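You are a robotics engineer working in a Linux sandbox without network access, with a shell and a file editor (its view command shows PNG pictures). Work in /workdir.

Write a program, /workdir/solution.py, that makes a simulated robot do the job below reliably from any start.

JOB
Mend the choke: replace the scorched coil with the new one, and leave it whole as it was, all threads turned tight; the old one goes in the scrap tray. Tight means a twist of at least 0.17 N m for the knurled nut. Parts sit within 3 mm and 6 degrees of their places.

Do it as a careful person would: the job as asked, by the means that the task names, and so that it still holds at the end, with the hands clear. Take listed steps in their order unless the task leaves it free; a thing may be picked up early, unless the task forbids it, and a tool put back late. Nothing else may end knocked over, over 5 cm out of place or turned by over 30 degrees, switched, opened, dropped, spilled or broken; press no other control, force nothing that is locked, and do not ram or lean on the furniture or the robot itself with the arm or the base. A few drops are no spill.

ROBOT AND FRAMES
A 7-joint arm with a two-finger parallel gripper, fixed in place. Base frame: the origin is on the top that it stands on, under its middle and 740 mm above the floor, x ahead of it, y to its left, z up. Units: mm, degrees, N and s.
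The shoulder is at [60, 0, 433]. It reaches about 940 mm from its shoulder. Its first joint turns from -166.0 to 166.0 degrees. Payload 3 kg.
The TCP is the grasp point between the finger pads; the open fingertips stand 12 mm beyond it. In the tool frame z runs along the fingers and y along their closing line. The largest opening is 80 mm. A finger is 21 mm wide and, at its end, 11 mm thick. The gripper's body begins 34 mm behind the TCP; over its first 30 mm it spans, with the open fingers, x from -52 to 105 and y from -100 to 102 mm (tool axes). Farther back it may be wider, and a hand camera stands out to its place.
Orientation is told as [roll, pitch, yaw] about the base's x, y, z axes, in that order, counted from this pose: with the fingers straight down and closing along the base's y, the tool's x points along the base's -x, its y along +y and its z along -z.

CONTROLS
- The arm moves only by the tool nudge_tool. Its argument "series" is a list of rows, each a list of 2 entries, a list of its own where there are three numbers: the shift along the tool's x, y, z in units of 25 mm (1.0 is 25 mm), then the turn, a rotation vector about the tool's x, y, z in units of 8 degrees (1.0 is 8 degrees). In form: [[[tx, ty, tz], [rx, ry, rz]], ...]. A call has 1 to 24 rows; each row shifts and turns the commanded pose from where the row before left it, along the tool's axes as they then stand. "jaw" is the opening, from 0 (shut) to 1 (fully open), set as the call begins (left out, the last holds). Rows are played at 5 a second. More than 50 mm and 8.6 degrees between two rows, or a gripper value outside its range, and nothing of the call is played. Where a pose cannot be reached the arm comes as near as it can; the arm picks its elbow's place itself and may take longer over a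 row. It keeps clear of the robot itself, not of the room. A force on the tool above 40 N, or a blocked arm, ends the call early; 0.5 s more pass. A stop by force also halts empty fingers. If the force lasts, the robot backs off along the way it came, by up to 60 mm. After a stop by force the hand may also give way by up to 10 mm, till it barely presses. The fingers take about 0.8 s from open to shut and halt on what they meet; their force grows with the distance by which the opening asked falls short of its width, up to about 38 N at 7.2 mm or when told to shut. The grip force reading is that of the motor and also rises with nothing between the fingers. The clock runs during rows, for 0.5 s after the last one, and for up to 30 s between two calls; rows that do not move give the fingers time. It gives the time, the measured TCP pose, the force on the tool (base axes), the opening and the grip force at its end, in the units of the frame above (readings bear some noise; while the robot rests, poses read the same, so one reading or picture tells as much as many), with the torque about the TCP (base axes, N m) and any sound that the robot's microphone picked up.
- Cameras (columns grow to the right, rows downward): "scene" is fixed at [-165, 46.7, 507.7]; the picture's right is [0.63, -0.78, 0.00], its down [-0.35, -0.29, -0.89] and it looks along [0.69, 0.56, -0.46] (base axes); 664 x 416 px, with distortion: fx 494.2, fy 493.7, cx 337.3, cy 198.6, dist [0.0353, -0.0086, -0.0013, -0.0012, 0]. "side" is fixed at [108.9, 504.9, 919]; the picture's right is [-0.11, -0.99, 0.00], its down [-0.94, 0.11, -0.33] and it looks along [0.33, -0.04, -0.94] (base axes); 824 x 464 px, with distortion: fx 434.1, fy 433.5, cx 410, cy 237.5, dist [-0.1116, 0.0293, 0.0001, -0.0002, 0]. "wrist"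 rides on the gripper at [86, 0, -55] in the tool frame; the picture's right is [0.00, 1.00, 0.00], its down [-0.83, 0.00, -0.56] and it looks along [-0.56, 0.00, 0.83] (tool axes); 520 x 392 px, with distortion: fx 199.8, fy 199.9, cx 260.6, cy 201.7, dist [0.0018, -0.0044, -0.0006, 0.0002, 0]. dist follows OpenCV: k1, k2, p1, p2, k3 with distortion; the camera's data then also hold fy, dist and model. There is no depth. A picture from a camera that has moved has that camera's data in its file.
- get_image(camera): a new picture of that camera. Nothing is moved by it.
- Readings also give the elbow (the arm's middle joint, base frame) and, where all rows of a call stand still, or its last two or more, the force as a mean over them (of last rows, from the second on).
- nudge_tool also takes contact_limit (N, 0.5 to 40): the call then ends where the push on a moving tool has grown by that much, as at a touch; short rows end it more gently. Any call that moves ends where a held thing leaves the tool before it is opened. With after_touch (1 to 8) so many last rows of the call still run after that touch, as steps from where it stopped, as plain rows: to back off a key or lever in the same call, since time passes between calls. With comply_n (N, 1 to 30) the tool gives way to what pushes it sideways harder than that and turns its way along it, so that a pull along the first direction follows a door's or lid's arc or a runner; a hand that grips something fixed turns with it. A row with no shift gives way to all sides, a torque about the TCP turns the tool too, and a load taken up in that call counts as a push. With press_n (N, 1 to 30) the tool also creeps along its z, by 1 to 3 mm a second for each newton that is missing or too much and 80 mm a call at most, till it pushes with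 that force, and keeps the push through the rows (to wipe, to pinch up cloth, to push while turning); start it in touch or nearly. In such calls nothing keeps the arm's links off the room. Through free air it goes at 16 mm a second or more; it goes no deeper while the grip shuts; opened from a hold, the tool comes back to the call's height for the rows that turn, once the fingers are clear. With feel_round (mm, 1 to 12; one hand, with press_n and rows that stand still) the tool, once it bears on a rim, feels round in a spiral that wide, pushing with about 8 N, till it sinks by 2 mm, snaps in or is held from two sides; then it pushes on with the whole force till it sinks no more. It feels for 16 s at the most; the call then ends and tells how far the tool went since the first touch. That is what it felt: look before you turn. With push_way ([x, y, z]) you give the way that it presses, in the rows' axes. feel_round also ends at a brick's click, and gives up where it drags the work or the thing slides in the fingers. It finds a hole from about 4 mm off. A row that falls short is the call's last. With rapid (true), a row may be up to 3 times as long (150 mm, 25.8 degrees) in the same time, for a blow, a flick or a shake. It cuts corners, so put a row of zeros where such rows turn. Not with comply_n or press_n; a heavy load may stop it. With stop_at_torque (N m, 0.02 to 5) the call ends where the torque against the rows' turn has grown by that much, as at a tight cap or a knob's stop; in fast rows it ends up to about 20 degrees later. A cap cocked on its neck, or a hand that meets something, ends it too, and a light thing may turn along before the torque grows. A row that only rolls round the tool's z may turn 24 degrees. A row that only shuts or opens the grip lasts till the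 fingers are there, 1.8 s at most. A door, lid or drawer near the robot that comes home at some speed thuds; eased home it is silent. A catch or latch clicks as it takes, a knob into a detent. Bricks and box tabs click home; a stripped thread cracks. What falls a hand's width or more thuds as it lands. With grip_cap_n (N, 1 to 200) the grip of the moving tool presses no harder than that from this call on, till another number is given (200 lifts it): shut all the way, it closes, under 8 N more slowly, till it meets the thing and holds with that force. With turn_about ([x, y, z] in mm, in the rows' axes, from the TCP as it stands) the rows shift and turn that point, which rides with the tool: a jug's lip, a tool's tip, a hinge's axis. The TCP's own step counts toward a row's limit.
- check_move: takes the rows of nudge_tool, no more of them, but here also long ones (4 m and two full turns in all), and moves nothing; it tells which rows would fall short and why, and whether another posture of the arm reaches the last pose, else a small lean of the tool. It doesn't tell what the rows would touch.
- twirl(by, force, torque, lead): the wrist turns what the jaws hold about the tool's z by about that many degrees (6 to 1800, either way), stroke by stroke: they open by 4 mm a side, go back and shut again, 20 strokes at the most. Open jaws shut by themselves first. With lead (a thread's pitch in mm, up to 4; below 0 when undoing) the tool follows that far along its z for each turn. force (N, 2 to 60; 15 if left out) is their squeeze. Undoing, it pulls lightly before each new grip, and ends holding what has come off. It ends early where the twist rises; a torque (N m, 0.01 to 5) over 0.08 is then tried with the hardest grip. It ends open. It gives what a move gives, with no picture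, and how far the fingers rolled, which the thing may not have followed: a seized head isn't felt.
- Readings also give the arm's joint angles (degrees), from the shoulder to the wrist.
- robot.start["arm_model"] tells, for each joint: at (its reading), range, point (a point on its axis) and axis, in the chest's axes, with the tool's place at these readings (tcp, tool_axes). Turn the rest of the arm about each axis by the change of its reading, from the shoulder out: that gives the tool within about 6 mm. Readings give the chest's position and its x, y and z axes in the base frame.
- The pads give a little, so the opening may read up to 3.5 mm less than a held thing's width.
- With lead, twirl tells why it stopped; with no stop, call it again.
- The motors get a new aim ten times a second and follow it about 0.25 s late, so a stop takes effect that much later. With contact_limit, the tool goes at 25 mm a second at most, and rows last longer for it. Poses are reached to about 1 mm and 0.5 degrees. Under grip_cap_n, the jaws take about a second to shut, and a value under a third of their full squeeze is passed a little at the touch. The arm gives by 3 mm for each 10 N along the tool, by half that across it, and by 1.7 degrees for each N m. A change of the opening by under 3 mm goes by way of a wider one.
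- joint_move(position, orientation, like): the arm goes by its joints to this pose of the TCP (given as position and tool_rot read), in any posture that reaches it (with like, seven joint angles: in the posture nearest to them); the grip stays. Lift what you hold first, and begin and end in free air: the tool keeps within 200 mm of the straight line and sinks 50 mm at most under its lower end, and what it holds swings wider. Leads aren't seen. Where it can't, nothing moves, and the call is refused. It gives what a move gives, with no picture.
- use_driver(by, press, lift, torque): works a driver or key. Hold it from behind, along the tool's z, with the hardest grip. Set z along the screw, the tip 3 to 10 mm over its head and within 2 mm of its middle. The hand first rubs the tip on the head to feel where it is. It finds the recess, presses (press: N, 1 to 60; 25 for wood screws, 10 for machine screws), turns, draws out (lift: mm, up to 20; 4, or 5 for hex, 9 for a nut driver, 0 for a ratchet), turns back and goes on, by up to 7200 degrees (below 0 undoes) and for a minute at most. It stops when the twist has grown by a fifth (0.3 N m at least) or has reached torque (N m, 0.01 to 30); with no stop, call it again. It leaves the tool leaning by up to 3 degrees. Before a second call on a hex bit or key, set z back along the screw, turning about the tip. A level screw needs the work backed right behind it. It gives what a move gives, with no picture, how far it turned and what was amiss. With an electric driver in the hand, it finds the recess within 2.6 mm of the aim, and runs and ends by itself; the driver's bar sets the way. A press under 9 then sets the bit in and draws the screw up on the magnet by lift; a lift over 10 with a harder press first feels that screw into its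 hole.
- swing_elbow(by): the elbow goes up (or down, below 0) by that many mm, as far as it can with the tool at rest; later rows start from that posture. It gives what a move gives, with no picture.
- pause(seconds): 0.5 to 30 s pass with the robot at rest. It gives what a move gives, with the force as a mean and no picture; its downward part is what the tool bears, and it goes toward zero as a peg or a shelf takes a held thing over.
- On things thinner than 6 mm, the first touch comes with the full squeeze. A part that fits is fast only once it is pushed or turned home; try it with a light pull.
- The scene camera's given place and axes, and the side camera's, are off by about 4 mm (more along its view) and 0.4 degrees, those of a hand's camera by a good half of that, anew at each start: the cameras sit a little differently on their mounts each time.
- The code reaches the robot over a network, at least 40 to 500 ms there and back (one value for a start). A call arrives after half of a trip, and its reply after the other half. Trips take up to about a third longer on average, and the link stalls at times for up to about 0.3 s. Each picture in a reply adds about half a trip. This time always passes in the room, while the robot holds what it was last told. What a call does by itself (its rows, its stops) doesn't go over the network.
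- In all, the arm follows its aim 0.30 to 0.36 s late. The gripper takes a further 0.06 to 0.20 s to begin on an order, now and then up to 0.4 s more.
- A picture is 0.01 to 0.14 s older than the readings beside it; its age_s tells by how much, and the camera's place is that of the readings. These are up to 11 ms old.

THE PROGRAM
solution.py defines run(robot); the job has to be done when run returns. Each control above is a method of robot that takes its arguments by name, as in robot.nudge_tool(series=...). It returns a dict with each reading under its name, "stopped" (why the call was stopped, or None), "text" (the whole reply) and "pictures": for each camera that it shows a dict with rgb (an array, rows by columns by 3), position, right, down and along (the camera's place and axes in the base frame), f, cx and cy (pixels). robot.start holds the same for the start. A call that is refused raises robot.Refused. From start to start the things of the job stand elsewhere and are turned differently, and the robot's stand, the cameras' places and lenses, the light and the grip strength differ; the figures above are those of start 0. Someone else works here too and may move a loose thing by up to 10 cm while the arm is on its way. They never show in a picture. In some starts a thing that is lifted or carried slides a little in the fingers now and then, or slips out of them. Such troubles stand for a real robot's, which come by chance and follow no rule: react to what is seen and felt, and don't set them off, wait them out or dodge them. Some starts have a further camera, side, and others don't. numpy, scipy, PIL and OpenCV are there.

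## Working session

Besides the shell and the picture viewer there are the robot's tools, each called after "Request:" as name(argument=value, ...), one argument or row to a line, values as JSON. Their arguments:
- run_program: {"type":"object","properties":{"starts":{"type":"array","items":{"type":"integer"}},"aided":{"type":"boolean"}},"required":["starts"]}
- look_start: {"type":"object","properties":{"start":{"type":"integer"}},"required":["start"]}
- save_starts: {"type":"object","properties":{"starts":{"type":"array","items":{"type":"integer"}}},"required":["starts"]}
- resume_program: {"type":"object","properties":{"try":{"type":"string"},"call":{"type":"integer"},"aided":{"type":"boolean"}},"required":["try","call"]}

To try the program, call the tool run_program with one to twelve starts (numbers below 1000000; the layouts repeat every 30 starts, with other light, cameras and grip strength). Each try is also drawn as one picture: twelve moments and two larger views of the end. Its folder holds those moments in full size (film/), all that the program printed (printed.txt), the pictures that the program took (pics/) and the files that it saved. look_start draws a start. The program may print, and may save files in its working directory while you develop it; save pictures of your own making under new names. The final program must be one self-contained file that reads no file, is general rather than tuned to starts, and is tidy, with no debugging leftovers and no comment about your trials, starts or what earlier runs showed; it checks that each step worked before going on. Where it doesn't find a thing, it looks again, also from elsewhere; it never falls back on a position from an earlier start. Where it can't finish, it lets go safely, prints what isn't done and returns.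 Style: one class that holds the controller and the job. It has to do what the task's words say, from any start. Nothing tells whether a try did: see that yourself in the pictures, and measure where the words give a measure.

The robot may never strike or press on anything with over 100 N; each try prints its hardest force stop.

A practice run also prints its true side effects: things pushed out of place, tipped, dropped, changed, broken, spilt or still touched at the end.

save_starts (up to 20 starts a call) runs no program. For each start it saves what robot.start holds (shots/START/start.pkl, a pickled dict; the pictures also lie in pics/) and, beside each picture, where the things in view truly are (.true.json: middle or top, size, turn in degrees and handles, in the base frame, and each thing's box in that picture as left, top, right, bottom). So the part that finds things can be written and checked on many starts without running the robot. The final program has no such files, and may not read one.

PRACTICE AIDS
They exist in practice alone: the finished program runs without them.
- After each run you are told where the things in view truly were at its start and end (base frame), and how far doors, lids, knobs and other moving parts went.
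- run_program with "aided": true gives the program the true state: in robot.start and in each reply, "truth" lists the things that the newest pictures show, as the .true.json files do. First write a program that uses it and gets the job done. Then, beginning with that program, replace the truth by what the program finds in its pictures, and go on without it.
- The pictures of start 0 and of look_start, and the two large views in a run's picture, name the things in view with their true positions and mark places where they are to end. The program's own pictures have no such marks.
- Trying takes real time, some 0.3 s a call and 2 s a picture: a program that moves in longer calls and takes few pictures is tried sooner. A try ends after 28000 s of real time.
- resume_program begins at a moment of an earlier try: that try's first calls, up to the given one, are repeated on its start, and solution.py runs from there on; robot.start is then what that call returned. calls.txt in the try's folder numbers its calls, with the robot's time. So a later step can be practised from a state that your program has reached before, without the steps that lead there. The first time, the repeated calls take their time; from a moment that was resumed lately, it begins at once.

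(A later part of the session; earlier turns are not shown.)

View /tmp/a.png

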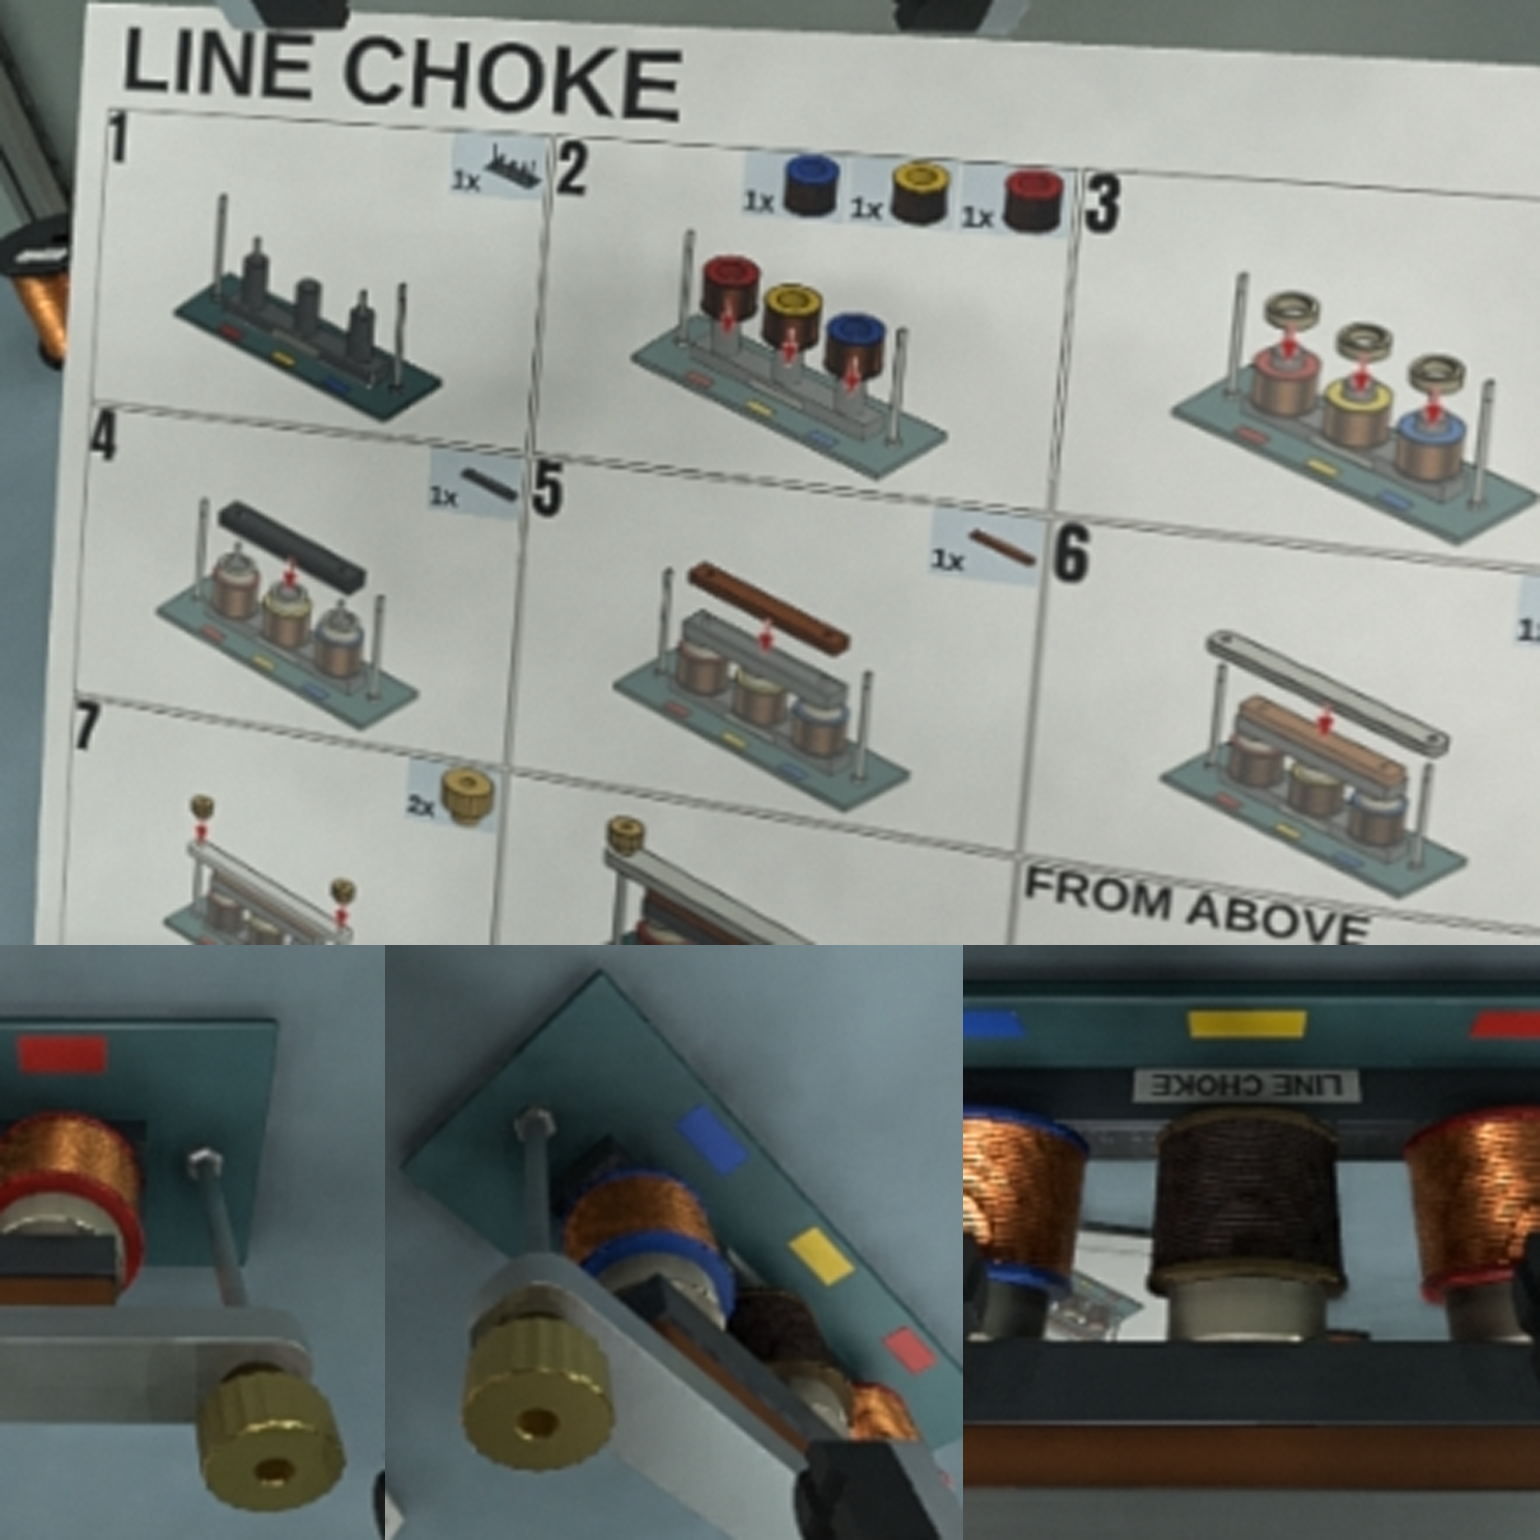

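```bash
cd /workdir; cat > dev/base.py <<'E'
import numpy as np, pickle, time
from scipy.spatial.transform import Rotation as Rot
np.set_printoptions(suppress=True,precision=2,linewidth=200)
R0=np.diag([-1.,1,-1]); Z=np.array([0,0,1.])
STILL=[[0,0,0],[0,0,0]]
def down(yaw,pitch=0): return Rot.from_euler('z',yaw,degrees=True).as_matrix()@Rot.from_euler('y',pitch,degrees=True).as_matrix()@R0
class J:
    def __init__(s,robot):
        s.r=robot; s.last=robot.start; s.n=0; s.log=[]
    def pose(s):
        return np.array(s.last['position'],float), Rot.from_euler('xyz',s.last['tool_rot'],degrees=True).as_matrix()@R0
    def rows(s,p,R,step=40,astep=8,frm=None):
        p0,Ra=frm or s.pose()
        rv=Rot.from_matrix(Ra.T@R).as_rotvec(degrees=True)
        n=int(max(1,np.ceil(np.linalg.norm(p-p0)/step),np.ceil(np.linalg.norm(rv)/astep)))
        out=[]
        for i in range(n):
            Ri=Ra@Rot.from_rotvec(rv*i/n,degrees=True).as_matrix()
            out.append([(Ri.T@(p-p0)/n/25).tolist(),(rv/n/8).tolist()])
        return out
    def show(s,tag,p=None,R=None):
        q,Q=s.pose(); l=s.last
        e='' if p is None else f'err {(q-p).round(2)} {Rot.from_matrix(R.T@Q).as_rotvec(degrees=True).round(2)}'
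        print(tag,q,l['tool_rot'],e,'F',l['force'],'T',l['torque'],'op',l['opening'],l['gripper_force'],l['stopped'] or '',l['clock'])
    def go(s,p,R,still=2,step=40,**k):
        p=np.array(p,float)
        rows=s.rows(p,R,step)+[STILL]*still
        while rows:
            s.last=s.r.nudge_tool(series=rows[:24],**k); rows=rows[24:]
            if s.last['stopped']: break
        s.show('go',p,R)
    def call(s,name,**k):
        s.last=getattr(s.r,name)(**k); s.show(name+str({a:b for a,b in k.items() if a!='series'}))
        std=('clock','position','tool_rot','force','torque','opening','gripper_force','joint angles','elbow','joints allow','chest')
        ex=[l for l in s.last['text'].split('\n') if not l.startswith(std)]
        if ex: print('     ',ex)
        return s.last
    def snap(s,cam='wrist',names=()):
        r=s.r.get_image(camera=cam)
        s.log.append({**s.last,**r})
        for t in r.get('truth',[]):
            if t['name'] in names: print('    TRUTH',{k:v for k,v in t.items() if k not in('box','size')})
        return r
def frame(truth):
    T={t['name']:t for t in truth if 'centre' in t}
    c=np.array(T['choke core']['centre']); yaw=T['choke core']['yaw']
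    a=np.radians(yaw); u=np.array([np.cos(a),np.sin(a),0]); v=np.array([-u[1],u[0],0])
    c[2]=0
    return T,c,yaw,u,v
E
cat dev/base.py - > solution.py <<'E'
def run(robot):
    j=J(robot)
    T,c,yaw,u,v=frame(robot.start['truth'])
    n=np.array([554.,436.5,0]); R=down(40)
    j.go(n+Z*300,R,0)
    j.call('pause',seconds=0.5); j.call('pause',seconds=1)
    j.call('nudge_tool',series=[STILL]*2)
    j.go(n+Z*200,R,0)
    j.call('nudge_tool',series=[STILL]*2)
    j.call('nudge_tool',series=[STILL]*2)
    j.go(n+Z*160,R,4)
    j.call('pause',seconds=1)
    for i in range(3): j.go(n+Z*160,R,2)
    for i in range(4): j.call('nudge_tool',series=[[[0.02,0,0],[0,0,0]]]+[STILL]*2)
    for i in range(4): j.call('nudge_tool',series=[[[0,0.02,0],[0,0,0]]]+[STILL]*2)
    j.go(n+Z*140,R,2,jaw=.5)
    j.go(n+Z*117,R,2,step=10)
    j.go(n+Z*117,R,2,step=10)
    j.snap(names=['knurled nut'])
    j.call('nudge_tool',series=[STILL]*4,jaw=0)
    j.snap(names=['knurled nut'])
    for i in range(6):
        j.call('nudge_tool',series=[[[0,0,0],[0,0,-.25]]]*2+[STILL]*2)
    j.snap(names=['knurled nut','choke core'])
    for i in range(4):
        j.call('twirl',by=-360,force=30,lead=-1.0)
        j.snap(names=['knurled nut','choke core'])
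    pickle.dump(j.log,open('log.pkl','wb'))
E
```

```text
(no output)
```

Request:
run_program(
  starts=[0],
  aided=true,
)

```text
start 0: the program ran to its end; ended at 201 s after 41 calls; force stops 0; side effects: none; picture: runs/004_start0/film.png
truly, at the start (base frame, mm): choke core middle [577.0, 536.0, 57.0], turned -103.0 degrees; red choke coil middle [590.0, 595.0, 39.0], turned -103.0 degrees; spacer ring middle [590.0, 595.0, 62.0], turned -103.0 degrees; new coil middle [278.0, 371.0, 17.0], turned -122.0 degrees; spacer ring middle [577.0, 536.0, 62.0], turned -103.0 degrees; blue choke coil middle [563.0, 478.0, 39.0], turned -103.0 degrees; spacer ring middle [563.0, 478.0, 62.0], turned -103.0 degrees; iron yoke middle [577.0, 536.0, 74.0], turned -103.0 degrees; insulating bar middle [577.0, 536.0, 86.0], turned -103.0 degrees; clamp bar middle [577.0, 536.0, 96.0], turned -103.0 degrees; knurled nut middle [599.0, 636.0, 111.0], turned -103.0 degrees; knurled nut middle [554.0, 437.0, 111.0], turned -103.0 degrees; scorched coil middle [577.0, 536.0, 39.0], turned -103.0 degrees; scrap tray top [372.0, 254.0, 4.0], turned 44.0 degrees; scrap tray middle [372.0, 254.0, 15.0], turned 44.0 degrees
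truly, at the end (base frame, mm): choke core middle [577.0, 536.0, 57.0], turned -103.0 degrees; red choke coil middle [590.0, 595.0, 39.0], turned -103.0 degrees; spacer ring middle [590.0, 595.0, 62.0], turned -103.0 degrees; new coil middle [278.0, 371.0, 17.0], turned -122.0 degrees; spacer ring middle [577.0, 536.0, 62.0], turned -103.0 degrees; blue choke coil middle [563.0, 478.0, 39.0], turned -103.0 degrees; spacer ring middle [563.0, 478.0, 62.0], turned -103.0 degrees; iron yoke middle [577.0, 536.0, 74.0], turned -103.0 degrees; insulating bar middle [577.0, 536.0, 86.0], turned -103.0 degrees; clamp bar middle [577.0, 536.0, 96.0], turned -103.0 degrees; knurled nut middle [599.0, 636.0, 111.0], turned -103.0 degrees; knurled nut middle [554.0, 437.0, 115.0], turned -73.0 degrees; scorched coil middle [577.0, 536.0, 39.0], turned -103.0 degrees; scrap tray top [372.0, 254.0, 4.0], turned 44.0 degrees; leaflet middle [700.0, 270.0, 133.0], turned -128.0 degrees; scrap tray middle [372.0, 254.0, 15.0], turned 44.0 degrees
.0, 121.0]}
    TRUTH {'name': 'knurled nut', 'centre': [554.0, 437.0, 111.0], 'yaw': -79.0, 'tilt': 0, 'foot_top_z': [101.0, 121.0]}
twirl{'by': -360, 'force': 30, 'lead': -1.0} [553.9 437.  118.7] [0.1, -0.2, -116.1]  F [0.1, 0.7, -1.3] T [0.01, -0.01, -0.02] op 37.9 0.1  86.1
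      ['mean force: [-0.05, 0.08, -0.02]', 'fingers rolled: -360.0', 'strokes: 3']
    TRUTH {'name': 'choke core', 'centre': [577.0, 536.0, 57.0], 'yaw': -103.0, 'tilt': 0, 'foot_top_z': [0.0, 113.0]}
    TRUTH {'name': 'knurled nut', 'centre': [599.0, 636.0, 111.0], 'yaw': -103.0, 'tilt': 0, 'foot_top_z': [101.0, 121.0]}
    TRUTH {'name': 'knurled nut', 'centre': [554.0, 437.0, 112.0], 'yaw': -78.0, 'tilt': 0, 'foot_top_z': [102.0, 122.0]}
twirl{'by': -360, 'force': 30, 'lead': -1.0} [554.  437.1 119.6] [0.4, 0.1, -116.2]  F [0.8, 0.1, 0.7] T [-0.01, 0.0, 0.02] op 38.0 0.2  124.1
      ['mean force: [-0.07, -0.11, 0.09]', 'fingers rolled: -360.0', 'strokes: 3']
    TRUTH {'name': 'choke core', 'centre': [577.0, 536.0, 57.0], 'yaw': -103.0, 'tilt': 0, 'foot_top_z': [0.0, 113.0]}
    TRUTH {'name': 'knurled nut', 'centre': [599.0, 636.0, 111.0], 'yaw': -103.0, 'tilt': 0, 'foot_top_z': [101.0, 121.0]}
    TRUTH {'name': 'knurled nut', 'centre': [554.0, 437.0, 113.0], 'yaw': -77.0, 'tilt': 0, 'foot_top_z': [103.0, 123.0]}
twirl{'by': -360, 'force': 30, 'lead': -1.0} [553.7 436.7 120.8] [0.4, 0.4, -116.5]  F [-0.7, 0.4, 0.2] T [-0.02, -0.01, 0.06] op 37.6 0.2  162.2
      ['mean force: [0.27, 0.09, 0.05]', 'fingers rolled: -360.0', 'strokes: 3']
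    TRUTH {'name': 'choke core', 'centre': [577.0, 536.0, 57.0], 'yaw': -103.0, 'tilt': 0, 'foot_top_z': [0.0, 113.0]}
    TRUTH {'name': 'knurled nut', 'centre': [599.0, 636.0, 111.0], 'yaw': -103.0, 'tilt': 0, 'foot_top_z': [101.0, 121.0]}
    TRUTH {'name': 'knurled nut', 'centre': [554.0, 437.0, 114.0], 'yaw': -74.0, 'tilt': 0, 'foot_top_z': [104.0, 124.0]}
twirl{'by': -360, 'force': 30, 'lead': -1.0} [553.7 436.8 122.2] [0.0, 0.6, -116.4]  F [0.0, -0.4, -0.1] T [0.0, 0.05, 0.02] op 37.6 0.0  199.7
      ['mean force: [-0.04, -0.02, -0.14]', 'fingers rolled: -360.0', 'strokes: 3']
    TRUTH {'name': 'choke core', 'centre': [577.0, 536.0, 57.0], 'yaw': -103.0, 'tilt': 0, 'foot_top_z': [0.0, 113.0]}
    TRUTH {'name': 'knurled nut', 'centre': [599.0, 636.0, 111.0], 'yaw': -103.0, 'tilt': 0, 'foot_top_z': [101.0, 121.0]}
    TRUTH {'name': 'knurled nut', 'centre': [554.0, 437.0, 115.0], 'yaw': -73.0, 'tilt': 0, 'foot_top_z': [105.0, 125.0]}
```

```bash
cd /workdir; head -48 runs/004_start0/printed.txt | cut -c1-190
```

```text
go [554.1 434.1 300.5] [0.0, 0.0, 40.0] err [ 0.1 -2.4  0.5] [0. 0. 0.] F [-0.4, 0.8, 0.2] T [-0.01, 0.01, 0.0] op 80.0 0.0  3.4
pause{'seconds': 0.5} [553.9 434.1 300.3] [-0.2, 0.0, 40.0]  F [0.1, 0.1, -0.7] T [-0.02, 0.05, -0.05] op 80.0 0.2  4.8
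      ['mean force: [-0.03, 0.03, 0.03]']
pause{'seconds': 1} [553.9 434.1 300.3] [-0.2, 0.0, 40.0]  F [0.1, 0.0, -0.4] T [-0.01, -0.01, 0.0] op 80.0 0.0  6.8
      ['mean force: [0.09, 0.02, -0.04]']
nudge_tool{} [553.9 434.1 300.3] [-0.2, 0.0, 40.0]  F [0.4, 0.0, -0.9] T [-0.02, -0.04, 0.02] op 80.0 0.0  8.4
      ['mean force: [-0.17, 0.08, -0.23]']
go [552.8 437.6 200.1] [0.3, 0.0, 40.0] err [-1.2  1.1  0.1] [-0.3 -0.   0. ] F [0.8, -0.1, -0.5] T [0.0, 0.02, -0.02] op 80.0 0.0  10.2
nudge_tool{} [552.7 437.8 199.9] [0.3, 0.0, 40.0]  F [-0.4, 0.1, 0.4] T [0.02, 0.0, 0.03] op 80.0 0.0  11.7
      ['mean force: [-0.18, 0.1, -0.04]']
nudge_tool{} [552.7 437.7 199.9] [0.3, 0.0, 40.0]  F [0.0, 0.6, -0.2] T [-0.01, -0.01, 0.02] op 80.0 0.1  13.3
      ['mean force: [0.03, -0.03, -0.03]']
go [554.9 437.  160.3] [-0.2, 0.0, 40.0] err [0.9 0.5 0.3] [0.2 0.  0. ] F [-0.4, -1.5, -0.1] T [0.0, 0.01, -0.03] op 80.0 0.0  15.4
pause{'seconds': 1} [554.9 437.  160.3] [-0.2, 0.0, 40.0]  F [-0.2, 0.0, 0.6] T [0.0, 0.03, -0.01] op 80.0 0.1  17.4
      ['mean force: [-0.11, 0.19, 0.03]']
go [554.9 437.  160.3] [-0.2, 0.0, 40.0] err [0.9 0.5 0.3] [0.2 0.  0. ] F [0.9, -0.1, 0.3] T [0.02, 0.02, 0.02] op 80.0 0.0  19.2
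go [554.2 436.3 159.3] [0.3, -0.1, 40.0] err [ 0.2 -0.2 -0.7] [-0.3 -0.1 -0. ] F [0.5, 0.1, 0.7] T [0.02, 0.01, 0.03] op 80.0 0.0  21.0
go [553.4 437.2 160.4] [0.3, -0.1, 40.0] err [-0.6  0.7  0.4] [-0.3 -0.1 -0. ] F [0.7, 0.5, -0.5] T [0.01, -0.01, 0.04] op 80.0 0.1  22.7
nudge_tool{} [552.5 436.6 160.3] [0.3, -0.1, 40.0]  F [-0.7, 0.3, 0.2] T [-0.03, 0.02, -0.03] op 80.0 0.0  24.5
      ['mean force: [-0.35, 0.09, 0.26]']
nudge_tool{} [552.5 436.6 160.2] [0.3, -0.1, 40.0]  F [0.3, 1.1, 0.0] T [0.01, 0.01, 0.03] op 80.0 0.1  26.3
      ['mean force: [-0.01, -0.25, -0.08]']
nudge_tool{} [551.8 436.1 160.3] [0.3, -0.1, 40.0]  F [0.7, -0.2, 0.2] T [-0.01, -0.02, -0.02] op 80.0 0.1  28.0
      ['mean force: [-0.56, 0.16, 0.38]']
nudge_tool{} [551.8 436.1 160.3] [0.3, -0.1, 40.0]  F [0.0, 0.1, 0.0] T [0.0, 0.04, 0.0] op 80.0 0.1  29.8
      ['mean force: [0.29, 0.21, 0.21]']
nudge_tool{} [551.1 436.8 161.3] [0.3, -0.1, 40.0]  F [0.3, -0.2, 0.3] T [0.04, -0.02, 0.0] op 80.0 0.1  31.6
      ['mean force: [0.0, -0.19, -0.04]']
nudge_tool{} [551.1 436.8 161.3] [0.3, -0.1, 40.0]  F [0.4, 0.3, -0.5] T [0.05, 0.0, -0.01] op 80.0 0.1  33.3
      ['mean force: [-0.2, -0.1, 0.46]']
nudge_tool{} [549.6 437.3 160.4] [0.3, -0.1, 40.0]  F [0.5, -0.1, -0.1] T [0.02, 0.01, 0.03] op 80.0 0.0  35.1
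      ['mean force: [-0.12, 0.04, -0.07]']
nudge_tool{} [549.6 437.2 160.4] [0.3, -0.1, 40.0]  F [-0.4, -0.7, -0.1] T [0.0, -0.04, 0.0] op 80.0 0.0  36.9
      ['mean force: [0.25, 0.2, -0.05]']
go [555.1 438.8 138.9] [-0.3, 0.2, 40.0] err [ 1.1  2.3 -1.1] [ 0.3  0.2 -0. ] F [0.8, 0.1, 0.1] T [0.0, 0.04, 0.01] op 40.0 0.1  38.6
go [553.7 434.9 117.1] [-0.2, 0.2, 40.0] err [-0.3 -1.6  0.1] [ 0.2  0.2 -0. ] F [0.2, 0.5, -0.3] T [0.03, -0.01, -0.01] op 40.0 0.1  40.8
go [553.8 436.  117.3] [0.2, -0.3, 40.0] err [-0.2 -0.5  0.3] [-0.2 -0.3 -0. ] F [0.1, -0.8, 0.3] T [-0.04, 0.02, 0.02] op 40.0 0.2  42.6
    TRUTH {'name': 'knurled nut', 'centre': [599.0, 636.0, 111.0], 'yaw': -103.0, 'tilt': 0, 'foot_top_z': [101.0, 121.0]}
    TRUTH {'name': 'knurled nut', 'centre': [554.0, 437.0, 111.0], 'yaw': -103.0, 'tilt': 0, 'foot_top_z': [101.0, 121.0]}
nudge_tool{'jaw': 0} [553.4 436.7 117.6] [0.2, -0.3, 40.1]  F [-1.5, 1.6, -0.4] T [-0.04, -0.01, 0.0] op 23.9 38.2  45.6
      ['mean force: [-1.15, 1.49, -0.08]']
    TRUTH {'name': 'knurled nut', 'centre': [599.0, 636.0, 111.0], 'yaw': -103.0, 'tilt': 0, 'foot_top_z': [101.0, 121.0]}
    TRUTH {'name': 'knurled nut', 'centre': [554.0, 437.0, 111.0], 'yaw': -103.0, 'tilt': 0, 'foot_top_z': [101.0, 121.0]}
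nudge_tool{} [553.4 436.7 117.6] [0.2, -0.3, 44.1]  F [-1.3, 2.1, 0.7] T [0.0, -0.01, -0.06] op 23.9 37.5  48.3
      ['mean force: [-1.87, 2.13, -0.04]']
nudge_tool{} [553.4 436.6 117.6] [0.2, -0.3, 47.9]  F [-1.4, 1.9, 0.7] T [0.02, -0.03, -0.02] op 23.9 38.1  50.3
      ['mean force: [-1.47, 2.05, 0.15]']
nudge_tool{} [553.5 436.6 117.6] [0.2, -0.3, 52.1]  F [-3.3, 3.5, -0.2] T [-0.04, -0.01, -0.03] op 23.9 37.9  52.2
```

```bash
cd /workdir; sed -n 49,60p runs/004_start0/printed.txt | cut -c1-190; cat dev/base.py - > solution.py <<'E'
def run(robot):
    t0=time.time()
    j=J(robot)
    T,c,yaw,u,v=frame(robot.start['truth'])
    R=down(yaw+180)
    j.go(c+Z*250,R)
    j.go(c+Z*130,R,jaw=.6)
    j.go(c+Z*92,R,step=10)
    j.call('nudge_tool',series=[STILL]*4,jaw=0)
    p,Q=j.pose()
    for i in range(8):
        j.call('nudge_tool',series=[[(Q.T@u*0.8/25).tolist(),[0,0,0]]]*2+[STILL]*3)
    j.snap('side',names=['choke core'])
    for i in range(6):
        j.call('nudge_tool',series=[[(Q.T@Z*0.8/25).tolist(),[0,0,0]]]*2+[STILL]*3)
    j.snap('side',names=['choke core'])
    print(time.time()-t0)
E
```

```text
      ['mean force: [-2.37, 2.24, 0.09]']
nudge_tool{} [553.5 436.6 117.6] [0.2, -0.3, 56.0]  F [-2.0, 3.5, -0.2] T [-0.03, -0.01, 0.01] op 23.9 38.0  54.2
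      ['mean force: [-2.88, 3.11, -0.24]']
nudge_tool{} [553.5 436.6 117.6] [0.2, -0.3, 60.0]  F [0.8, 4.9, -0.4] T [-0.06, -0.04, -0.01] op 23.9 38.0  56.2
      ['mean force: [0.33, 5.04, 0.21]']
nudge_tool{} [553.5 436.5 117.7] [0.3, -0.3, 63.9]  F [-1.3, 1.4, -0.4] T [-0.03, 0.02, -0.02] op 23.9 38.0  58.1
      ['mean force: [-1.7, 2.1, 0.04]']
    TRUTH {'name': 'choke core', 'centre': [577.0, 536.0, 57.0], 'yaw': -103.0, 'tilt': 0, 'foot_top_z': [0.0, 113.0]}
    TRUTH {'name': 'knurled nut', 'centre': [599.0, 636.0, 111.0], 'yaw': -103.0, 'tilt': 0, 'foot_top_z': [101.0, 121.0]}
    TRUTH {'name': 'knurled nut', 'centre': [554.0, 437.0, 111.0], 'yaw': -79.0, 'tilt': 0, 'foot_top_z': [101.0, 121.0]}
twirl{'by': -360, 'force': 30, 'lead': -1.0} [553.9 437.  118.7] [0.1, -0.2, -116.1]  F [0.1, 0.7, -1.3] T [0.01, -0.01, -0.02] op 37.9 0.1  86.1
      ['mean force: [-0.05, 0.08, -0.02]', 'fingers rolled: -360.0', 'strokes: 3']
```

Request:
run_program(
  starts=[0],
  aided=true,
)

```text
start 0: the program ran to its end; ended at 43 s after 20 calls; force stops 0; side effects: ch clamp is still touched; picture: runs/005_start0/film.png
truly, at the start (base frame, mm): choke core middle [577.0, 536.0, 57.0], turned -103.0 degrees; red choke coil middle [590.0, 595.0, 39.0], turned -103.0 degrees; spacer ring middle [590.0, 595.0, 62.0], turned -103.0 degrees; new coil middle [278.0, 371.0, 17.0], turned -122.0 degrees; spacer ring middle [577.0, 536.0, 62.0], turned -103.0 degrees; blue choke coil middle [563.0, 478.0, 39.0], turned -103.0 degrees; spacer ring middle [563.0, 478.0, 62.0], turned -103.0 degrees; iron yoke middle [577.0, 536.0, 74.0], turned -103.0 degrees; insulating bar middle [577.0, 536.0, 86.0], turned -103.0 degrees; clamp bar middle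 [577.0, 536.0, 96.0], turned -103.0 degrees; knurled nut middle [599.0, 636.0, 111.0], turned -103.0 degrees; knurled nut middle [554.0, 437.0, 111.0], turned -103.0 degrees; scorched coil middle [577.0, 536.0, 39.0], turned -103.0 degrees; scrap tray top [372.0, 254.0, 4.0], turned 44.0 degrees; scrap tray middle [372.0, 254.0, 15.0], turned 44.0 degrees
truly, at the end (base frame, mm): choke core middle [571.0, 528.0, 57.0], turned -103.0 degrees; red choke coil middle [585.0, 586.0, 39.0], turned -103.0 degrees; spacer ring middle [585.0, 586.0, 62.0], turned -103.0 degrees; new coil middle [278.0, 371.0, 17.0], turned -122.0 degrees; spacer ring middle [571.0, 528.0, 62.0], turned -103.0 degrees; blue choke coil middle [558.0, 470.0, 39.0], turned -103.0 degrees; spacer ring middle [558.0, 470.0, 62.0], turned -103.0 degrees; iron yoke middle [571.0, 528.0, 74.0], turned -103.0 degrees; insulating bar middle [571.0, 528.0, 86.0], turned -103.0 degrees; clamp bar middle [571.0, 528.0, 96.0], turned -103.0 degrees; knurled nut middle [594.0, 627.0, 111.0], turned -103.0 degrees; knurled nut middle [548.0, 429.0, 111.0], turned -103.0 degrees; scorched coil middle [571.0, 528.0, 39.0], turned -103.0 degrees; scrap tray top [372.0, 254.0, 4.0], turned 44.0 degrees; leaflet middle [700.0, 270.0, 133.0], turned -128.0 degrees; scrap tray middle [372.0, 254.0, 15.0], turned 44.0 degrees
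] op 23.9 37.6  10.9
      ['mean force: [3.2, 0.48, -0.09]']
nudge_tool{} [576.8 537.   95.3] [-0.1, 0.2, 77.0]  F [4.2, 2.2, 0.2] T [-0.21, 0.06, 0.0] op 23.9 37.8  13.1
      ['mean force: [3.96, 1.36, -0.05]']
nudge_tool{} [576.8 537.   95.3] [-0.1, 0.1, 77.0]  F [10.2, 9.3, -0.1] T [0.24, -0.01, 0.15] op 23.9 38.0  15.2
      ['mean force: [9.24, 8.13, -0.03]']
nudge_tool{} [576.7 536.9  95.3] [-0.2, 0.0, 77.1]  F [11.4, 12.4, -0.2] T [-0.24, 0.14, -0.05] op 23.9 38.0  17.4
      ['mean force: [11.27, 12.64, 0.0]']
nudge_tool{} [576.6 536.7  95.3] [-0.2, -0.1, 77.1]  F [11.8, 16.5, 0.3] T [-0.15, 0.12, -0.04] op 23.9 38.0  19.5
      ['mean force: [11.2, 16.75, -0.12]']
nudge_tool{} [575.7 535.7  95.6] [-0.2, -0.2, 77.1]  F [11.4, 15.7, 0.7] T [0.25, 0.0, 0.09] op 23.9 38.2  21.7
      ['mean force: [11.48, 16.38, -0.15]']
nudge_tool{} [575.3 534.6  95.6] [-0.2, -0.2, 77.1]  F [10.9, 17.8, -0.5] T [-0.08, 0.08, 0.01] op 23.9 37.8  24.0
      ['mean force: [10.41, 17.54, -0.36]']
nudge_tool{} [574.6 533.8  95.5] [-0.1, -0.2, 77.1]  F [7.9, 16.8, 0.2] T [-0.23, 0.13, -0.17] op 23.9 37.8  26.1
      ['mean force: [9.08, 17.14, 0.1]']
nudge_tool{} [573.9 532.5  95.7] [-0.1, -0.2, 77.1]  F [9.5, 18.6, 0.7] T [0.02, 0.08, 0.01] op 23.9 38.1  28.3
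      ['mean force: [9.0, 18.51, -0.1]']
    TRUTH {'name': 'choke core', 'centre': [574.0, 533.0, 57.0], 'yaw': -103.0, 'tilt': 0, 'foot_top_z': [0.0, 113.0]}
nudge_tool{} [573.1 531.1  95.7] [-0.1, 0.0, 77.0]  F [6.1, 17.1, -0.8] T [-0.21, 0.12, -0.05] op 23.9 38.4  31.2
      ['mean force: [6.7, 16.72, -1.71]']
nudge_tool{} [573.1 531.   95.7] [-0.1, 0.0, 77.0]  F [6.3, 15.2, -2.3] T [-0.07, 0.03, -0.13] op 23.9 37.9  33.4
      ['mean force: [6.94, 15.51, -2.96]']
nudge_tool{} [572.  528.6  95.9] [0.0, 0.3, 77.0]  F [6.1, 12.1, -6.2] T [0.04, -0.02, 0.06] op 23.9 37.6  35.5
      ['mean force: [7.51, 13.77, -6.07]']
nudge_tool{} [571.3 527.6  96. ] [0.0, 0.3, 77.0]  F [4.9, 12.1, -6.4] T [-0.12, 0.01, -0.07] op 23.9 37.6  37.7
      ['mean force: [5.94, 12.06, -6.83]']
nudge_tool{} [571.3 527.6  96. ] [0.0, 0.3, 77.0]  F [6.9, 11.9, -7.9] T [-0.21, 0.04, -0.14] op 23.9 37.6  39.9
      ['mean force: [6.98, 11.65, -7.29]']
nudge_tool{} [571.2 527.4  96.1] [0.1, 0.4, 77.0]  F [4.9, 11.1, -10.5] T [0.21, -0.08, 0.02] op 23.9 37.9  42.0
      ['mean force: [4.77, 11.65, -9.46]']
    TRUTH {'name': 'choke core', 'centre': [571.0, 528.0, 57.0], 'yaw': -103.0, 'tilt': 0, 'foot_top_z': [0.0, 113.0]}
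196.85577940940857
```

```bash
cd /workdir; head -8 runs/005_start0/printed.txt | cut -c1-190; ls -la --time-style=full-iso runs/00[345]_start0/{solution.py,printed.txt,film.png} ; ls -la --time-style=full-iso runs/004_start0/pics | awk '{print $7,$9}' | grep png
```

```text
go [577.1 532.9 249.5] [-0.3, 0.0, 77.0] err [ 0.1 -3.1 -0.5] [ 0.3 -0.  -0. ] F [-0.5, 0.9, 0.2] T [0.0, 0.03, -0.02] op 80.0 0.0  4.0
go [577.6 537.  127.6] [0.4, -0.1, 77.0] err [ 0.6  1.  -2.4] [-0.4 -0.1 -0. ] F [-0.5, 1.3, -1.3] T [-0.02, 0.0, 0.0] op 47.9 0.1  6.2
go [575.1 537.4  95.3] [-0.1, 0.3, 77.0] err [-1.9  1.4  3.3] [ 0.1  0.3 -0. ] F [-0.6, 0.3, -0.8] T [0.01, -0.03, 0.0] op 47.9 0.1  8.5
nudge_tool{'jaw': 0} [576.8 537.   95.3] [-0.1, 0.2, 77.0]  F [4.0, 1.1, -0.4] T [-0.08, 0.01, 0.0] op 23.9 37.6  10.9
      ['mean force: [3.2, 0.48, -0.09]']
nudge_tool{} [576.8 537.   95.3] [-0.1, 0.2, 77.0]  F [4.2, 2.2, 0.2] T [-0.21, 0.06, 0.0] op 23.9 37.8  13.1
      ['mean force: [3.96, 1.36, -0.05]']
nudge_tool{} [576.8 537.   95.3] [-0.1, 0.1, 77.0]  F [10.2, 9.3, -0.1] T [0.24, -0.01, 0.15] op 23.9 38.0  15.2
-rw-r--r-- 1 agent agent 1151755 1970-01-01 00:00:00.000000000 +0000 runs/003_start0/film.png
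-rw-r--r-- 1 agent agent    1909 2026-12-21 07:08:48.717078912 +0000 runs/003_start0/printed.txt
-rw-r--r-- 1 agent agent    2364 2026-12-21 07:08:17.918669629 +0000 runs/003_start0/solution.py
-rw-r--r-- 1 agent agent 1325111 1970-01-01 00:00:00.000000000 +0000 runs/004_start0/film.png
-rw-r--r-- 1 agent agent    7692 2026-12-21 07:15:17.593092314 +0000 runs/004_start0/printed.txt
-rw-r--r-- 1 agent agent    3628 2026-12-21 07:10:34.400932214 +0000 runs/004_start0/solution.py
-rw-r--r-- 1 agent agent 1060268 1970-01-01 00:00:00.000000000 +0000 runs/005_start0/film.png
-rw-r--r-- 1 agent agent    3007 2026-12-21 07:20:19.929102734 +0000 runs/005_start0/printed.txt
-rw-r--r-- 1 agent agent    3078 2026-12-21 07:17:00.989095878 +0000 runs/005_start0/solution.py
00:00:00.000000000 000_scene.png
00:00:00.000000000 000_side.png
00:00:00.000000000 000_wrist.png
00:00:00.000000000 031_wrist.png
00:00:00.000000000 033_wrist.png
00:00:00.000000000 043_wrist.png
00:00:00.000000000 046_wrist.png
00:00:00.000000000 049_wrist.png
00:00:00.000000000 052_wrist.png
00:00:00.000000000 055_wrist.png
```

```bash
cd /workdir; python3 - <<'E'
import pickle,numpy as np,sys
sys.path.insert(0,'dev')
from base import *
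for r in pickle.load(open('runs/004_start0/log.pkl','rb')):
    P=r['pictures']['wrist']; p=np.array(r['position']); R=Rot.from_euler('xyz',r['tool_rot'],degrees=True).as_matrix()@R0
    C=np.array([P['right'],P['down'],P['along']]).T
    print(p,R.T@(P['position']-p),Rot.from_matrix(R.T@C).as_euler('xyz',degrees=True),P['age_s'])
E
```

```text
[553.8 436.  117.3] [ 86.43  -0.01 -55.45] [-34.23   0.07  90.02] 0.13
[553.4 436.7 117.6] [ 86.35   0.08 -55.75] [-34.22   0.09  90.08] 0.103
[553.5 436.5 117.7] [ 86.25   0.1  -55.65] [-34.26   0.04  90.02] 0.116
[553.9 437.  118.7] [ 84.92  -0.29 -55.6 ] [-34.16  -0.08  90.04] 0.116
[554.  437.1 119.6] [ 84.85  -0.42 -55.36] [-34.17  -0.05  90.07] 0.11
[553.7 436.7 120.8] [ 84.78  -0.23 -55.91] [-34.16  -0.04  90.04] 0.118
[553.7 436.8 122.2] [ 84.84  -0.29 -55.71] [-34.19   0.02  90.11] 0.118
```

```bash
cd /workdir; cat >> dev/base.py <<'E'
def wrap(a): return (a+180)%360-180
def bearing(p): return np.degrees(np.arctan2(p[1],p[0]-60))
def unit(a): return np.array([np.cos(np.radians(a)),np.sin(np.radians(a)),0])
E
cat dev/base.py - > solution.py <<'E'
def run(robot):
    t0=time.time()
    j=J(robot)
    T,c,yaw,u,v=frame(robot.start['truth'])
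    b=bearing(c); out=unit(b); r=np.hypot(c[0]-60,c[1])
    p,R=j.pose()
    j.go([p[0],p[1],350],R,0)
    back=70 if r>500 else 0
    j.go(c-out*back+Z*350,down(b),0); j.snap()
    for dy in (0,60,120,-60,-120):
        j.go(c-out*back*.5+Z*190,down(b+dy)); j.snap()
    j.go(c-out*back*.5+Z*160,down(b)); j.snap()
    for i in range(4):
        j.call('nudge_tool',series=[[[0,0.04,0],[0,0,0]]]+[STILL]*2); j.snap()
    y=b+wrap(2*(yaw-b))/2
    R=down(y)
    j.go(c+Z*150,R,jaw=.6); j.snap()
    j.go(c+Z*93,R,step=15)
    j.call('nudge_tool',series=[STILL]*2,jaw=0)
    p,Q=j.pose()
    for i in range(4):
        j.call('nudge_tool',series=[[(Q.T@Z*2/25).tolist(),[0,0,0]]]*2+[STILL]*3)
    j.snap(names=['choke core'])
    j.call('nudge_tool',series=[[(-Q.T@Z*2/25).tolist(),[0,0,0]]]*8+[STILL]*3)
    j.go(j.pose()[0]+Z*100,R,jaw=.6)
    j.snap(names=['choke core'])
    print(time.time()-t0,t0)
    pickle.dump(j.log,open('log.pkl','wb'))
E
```

```text
(no output)
```

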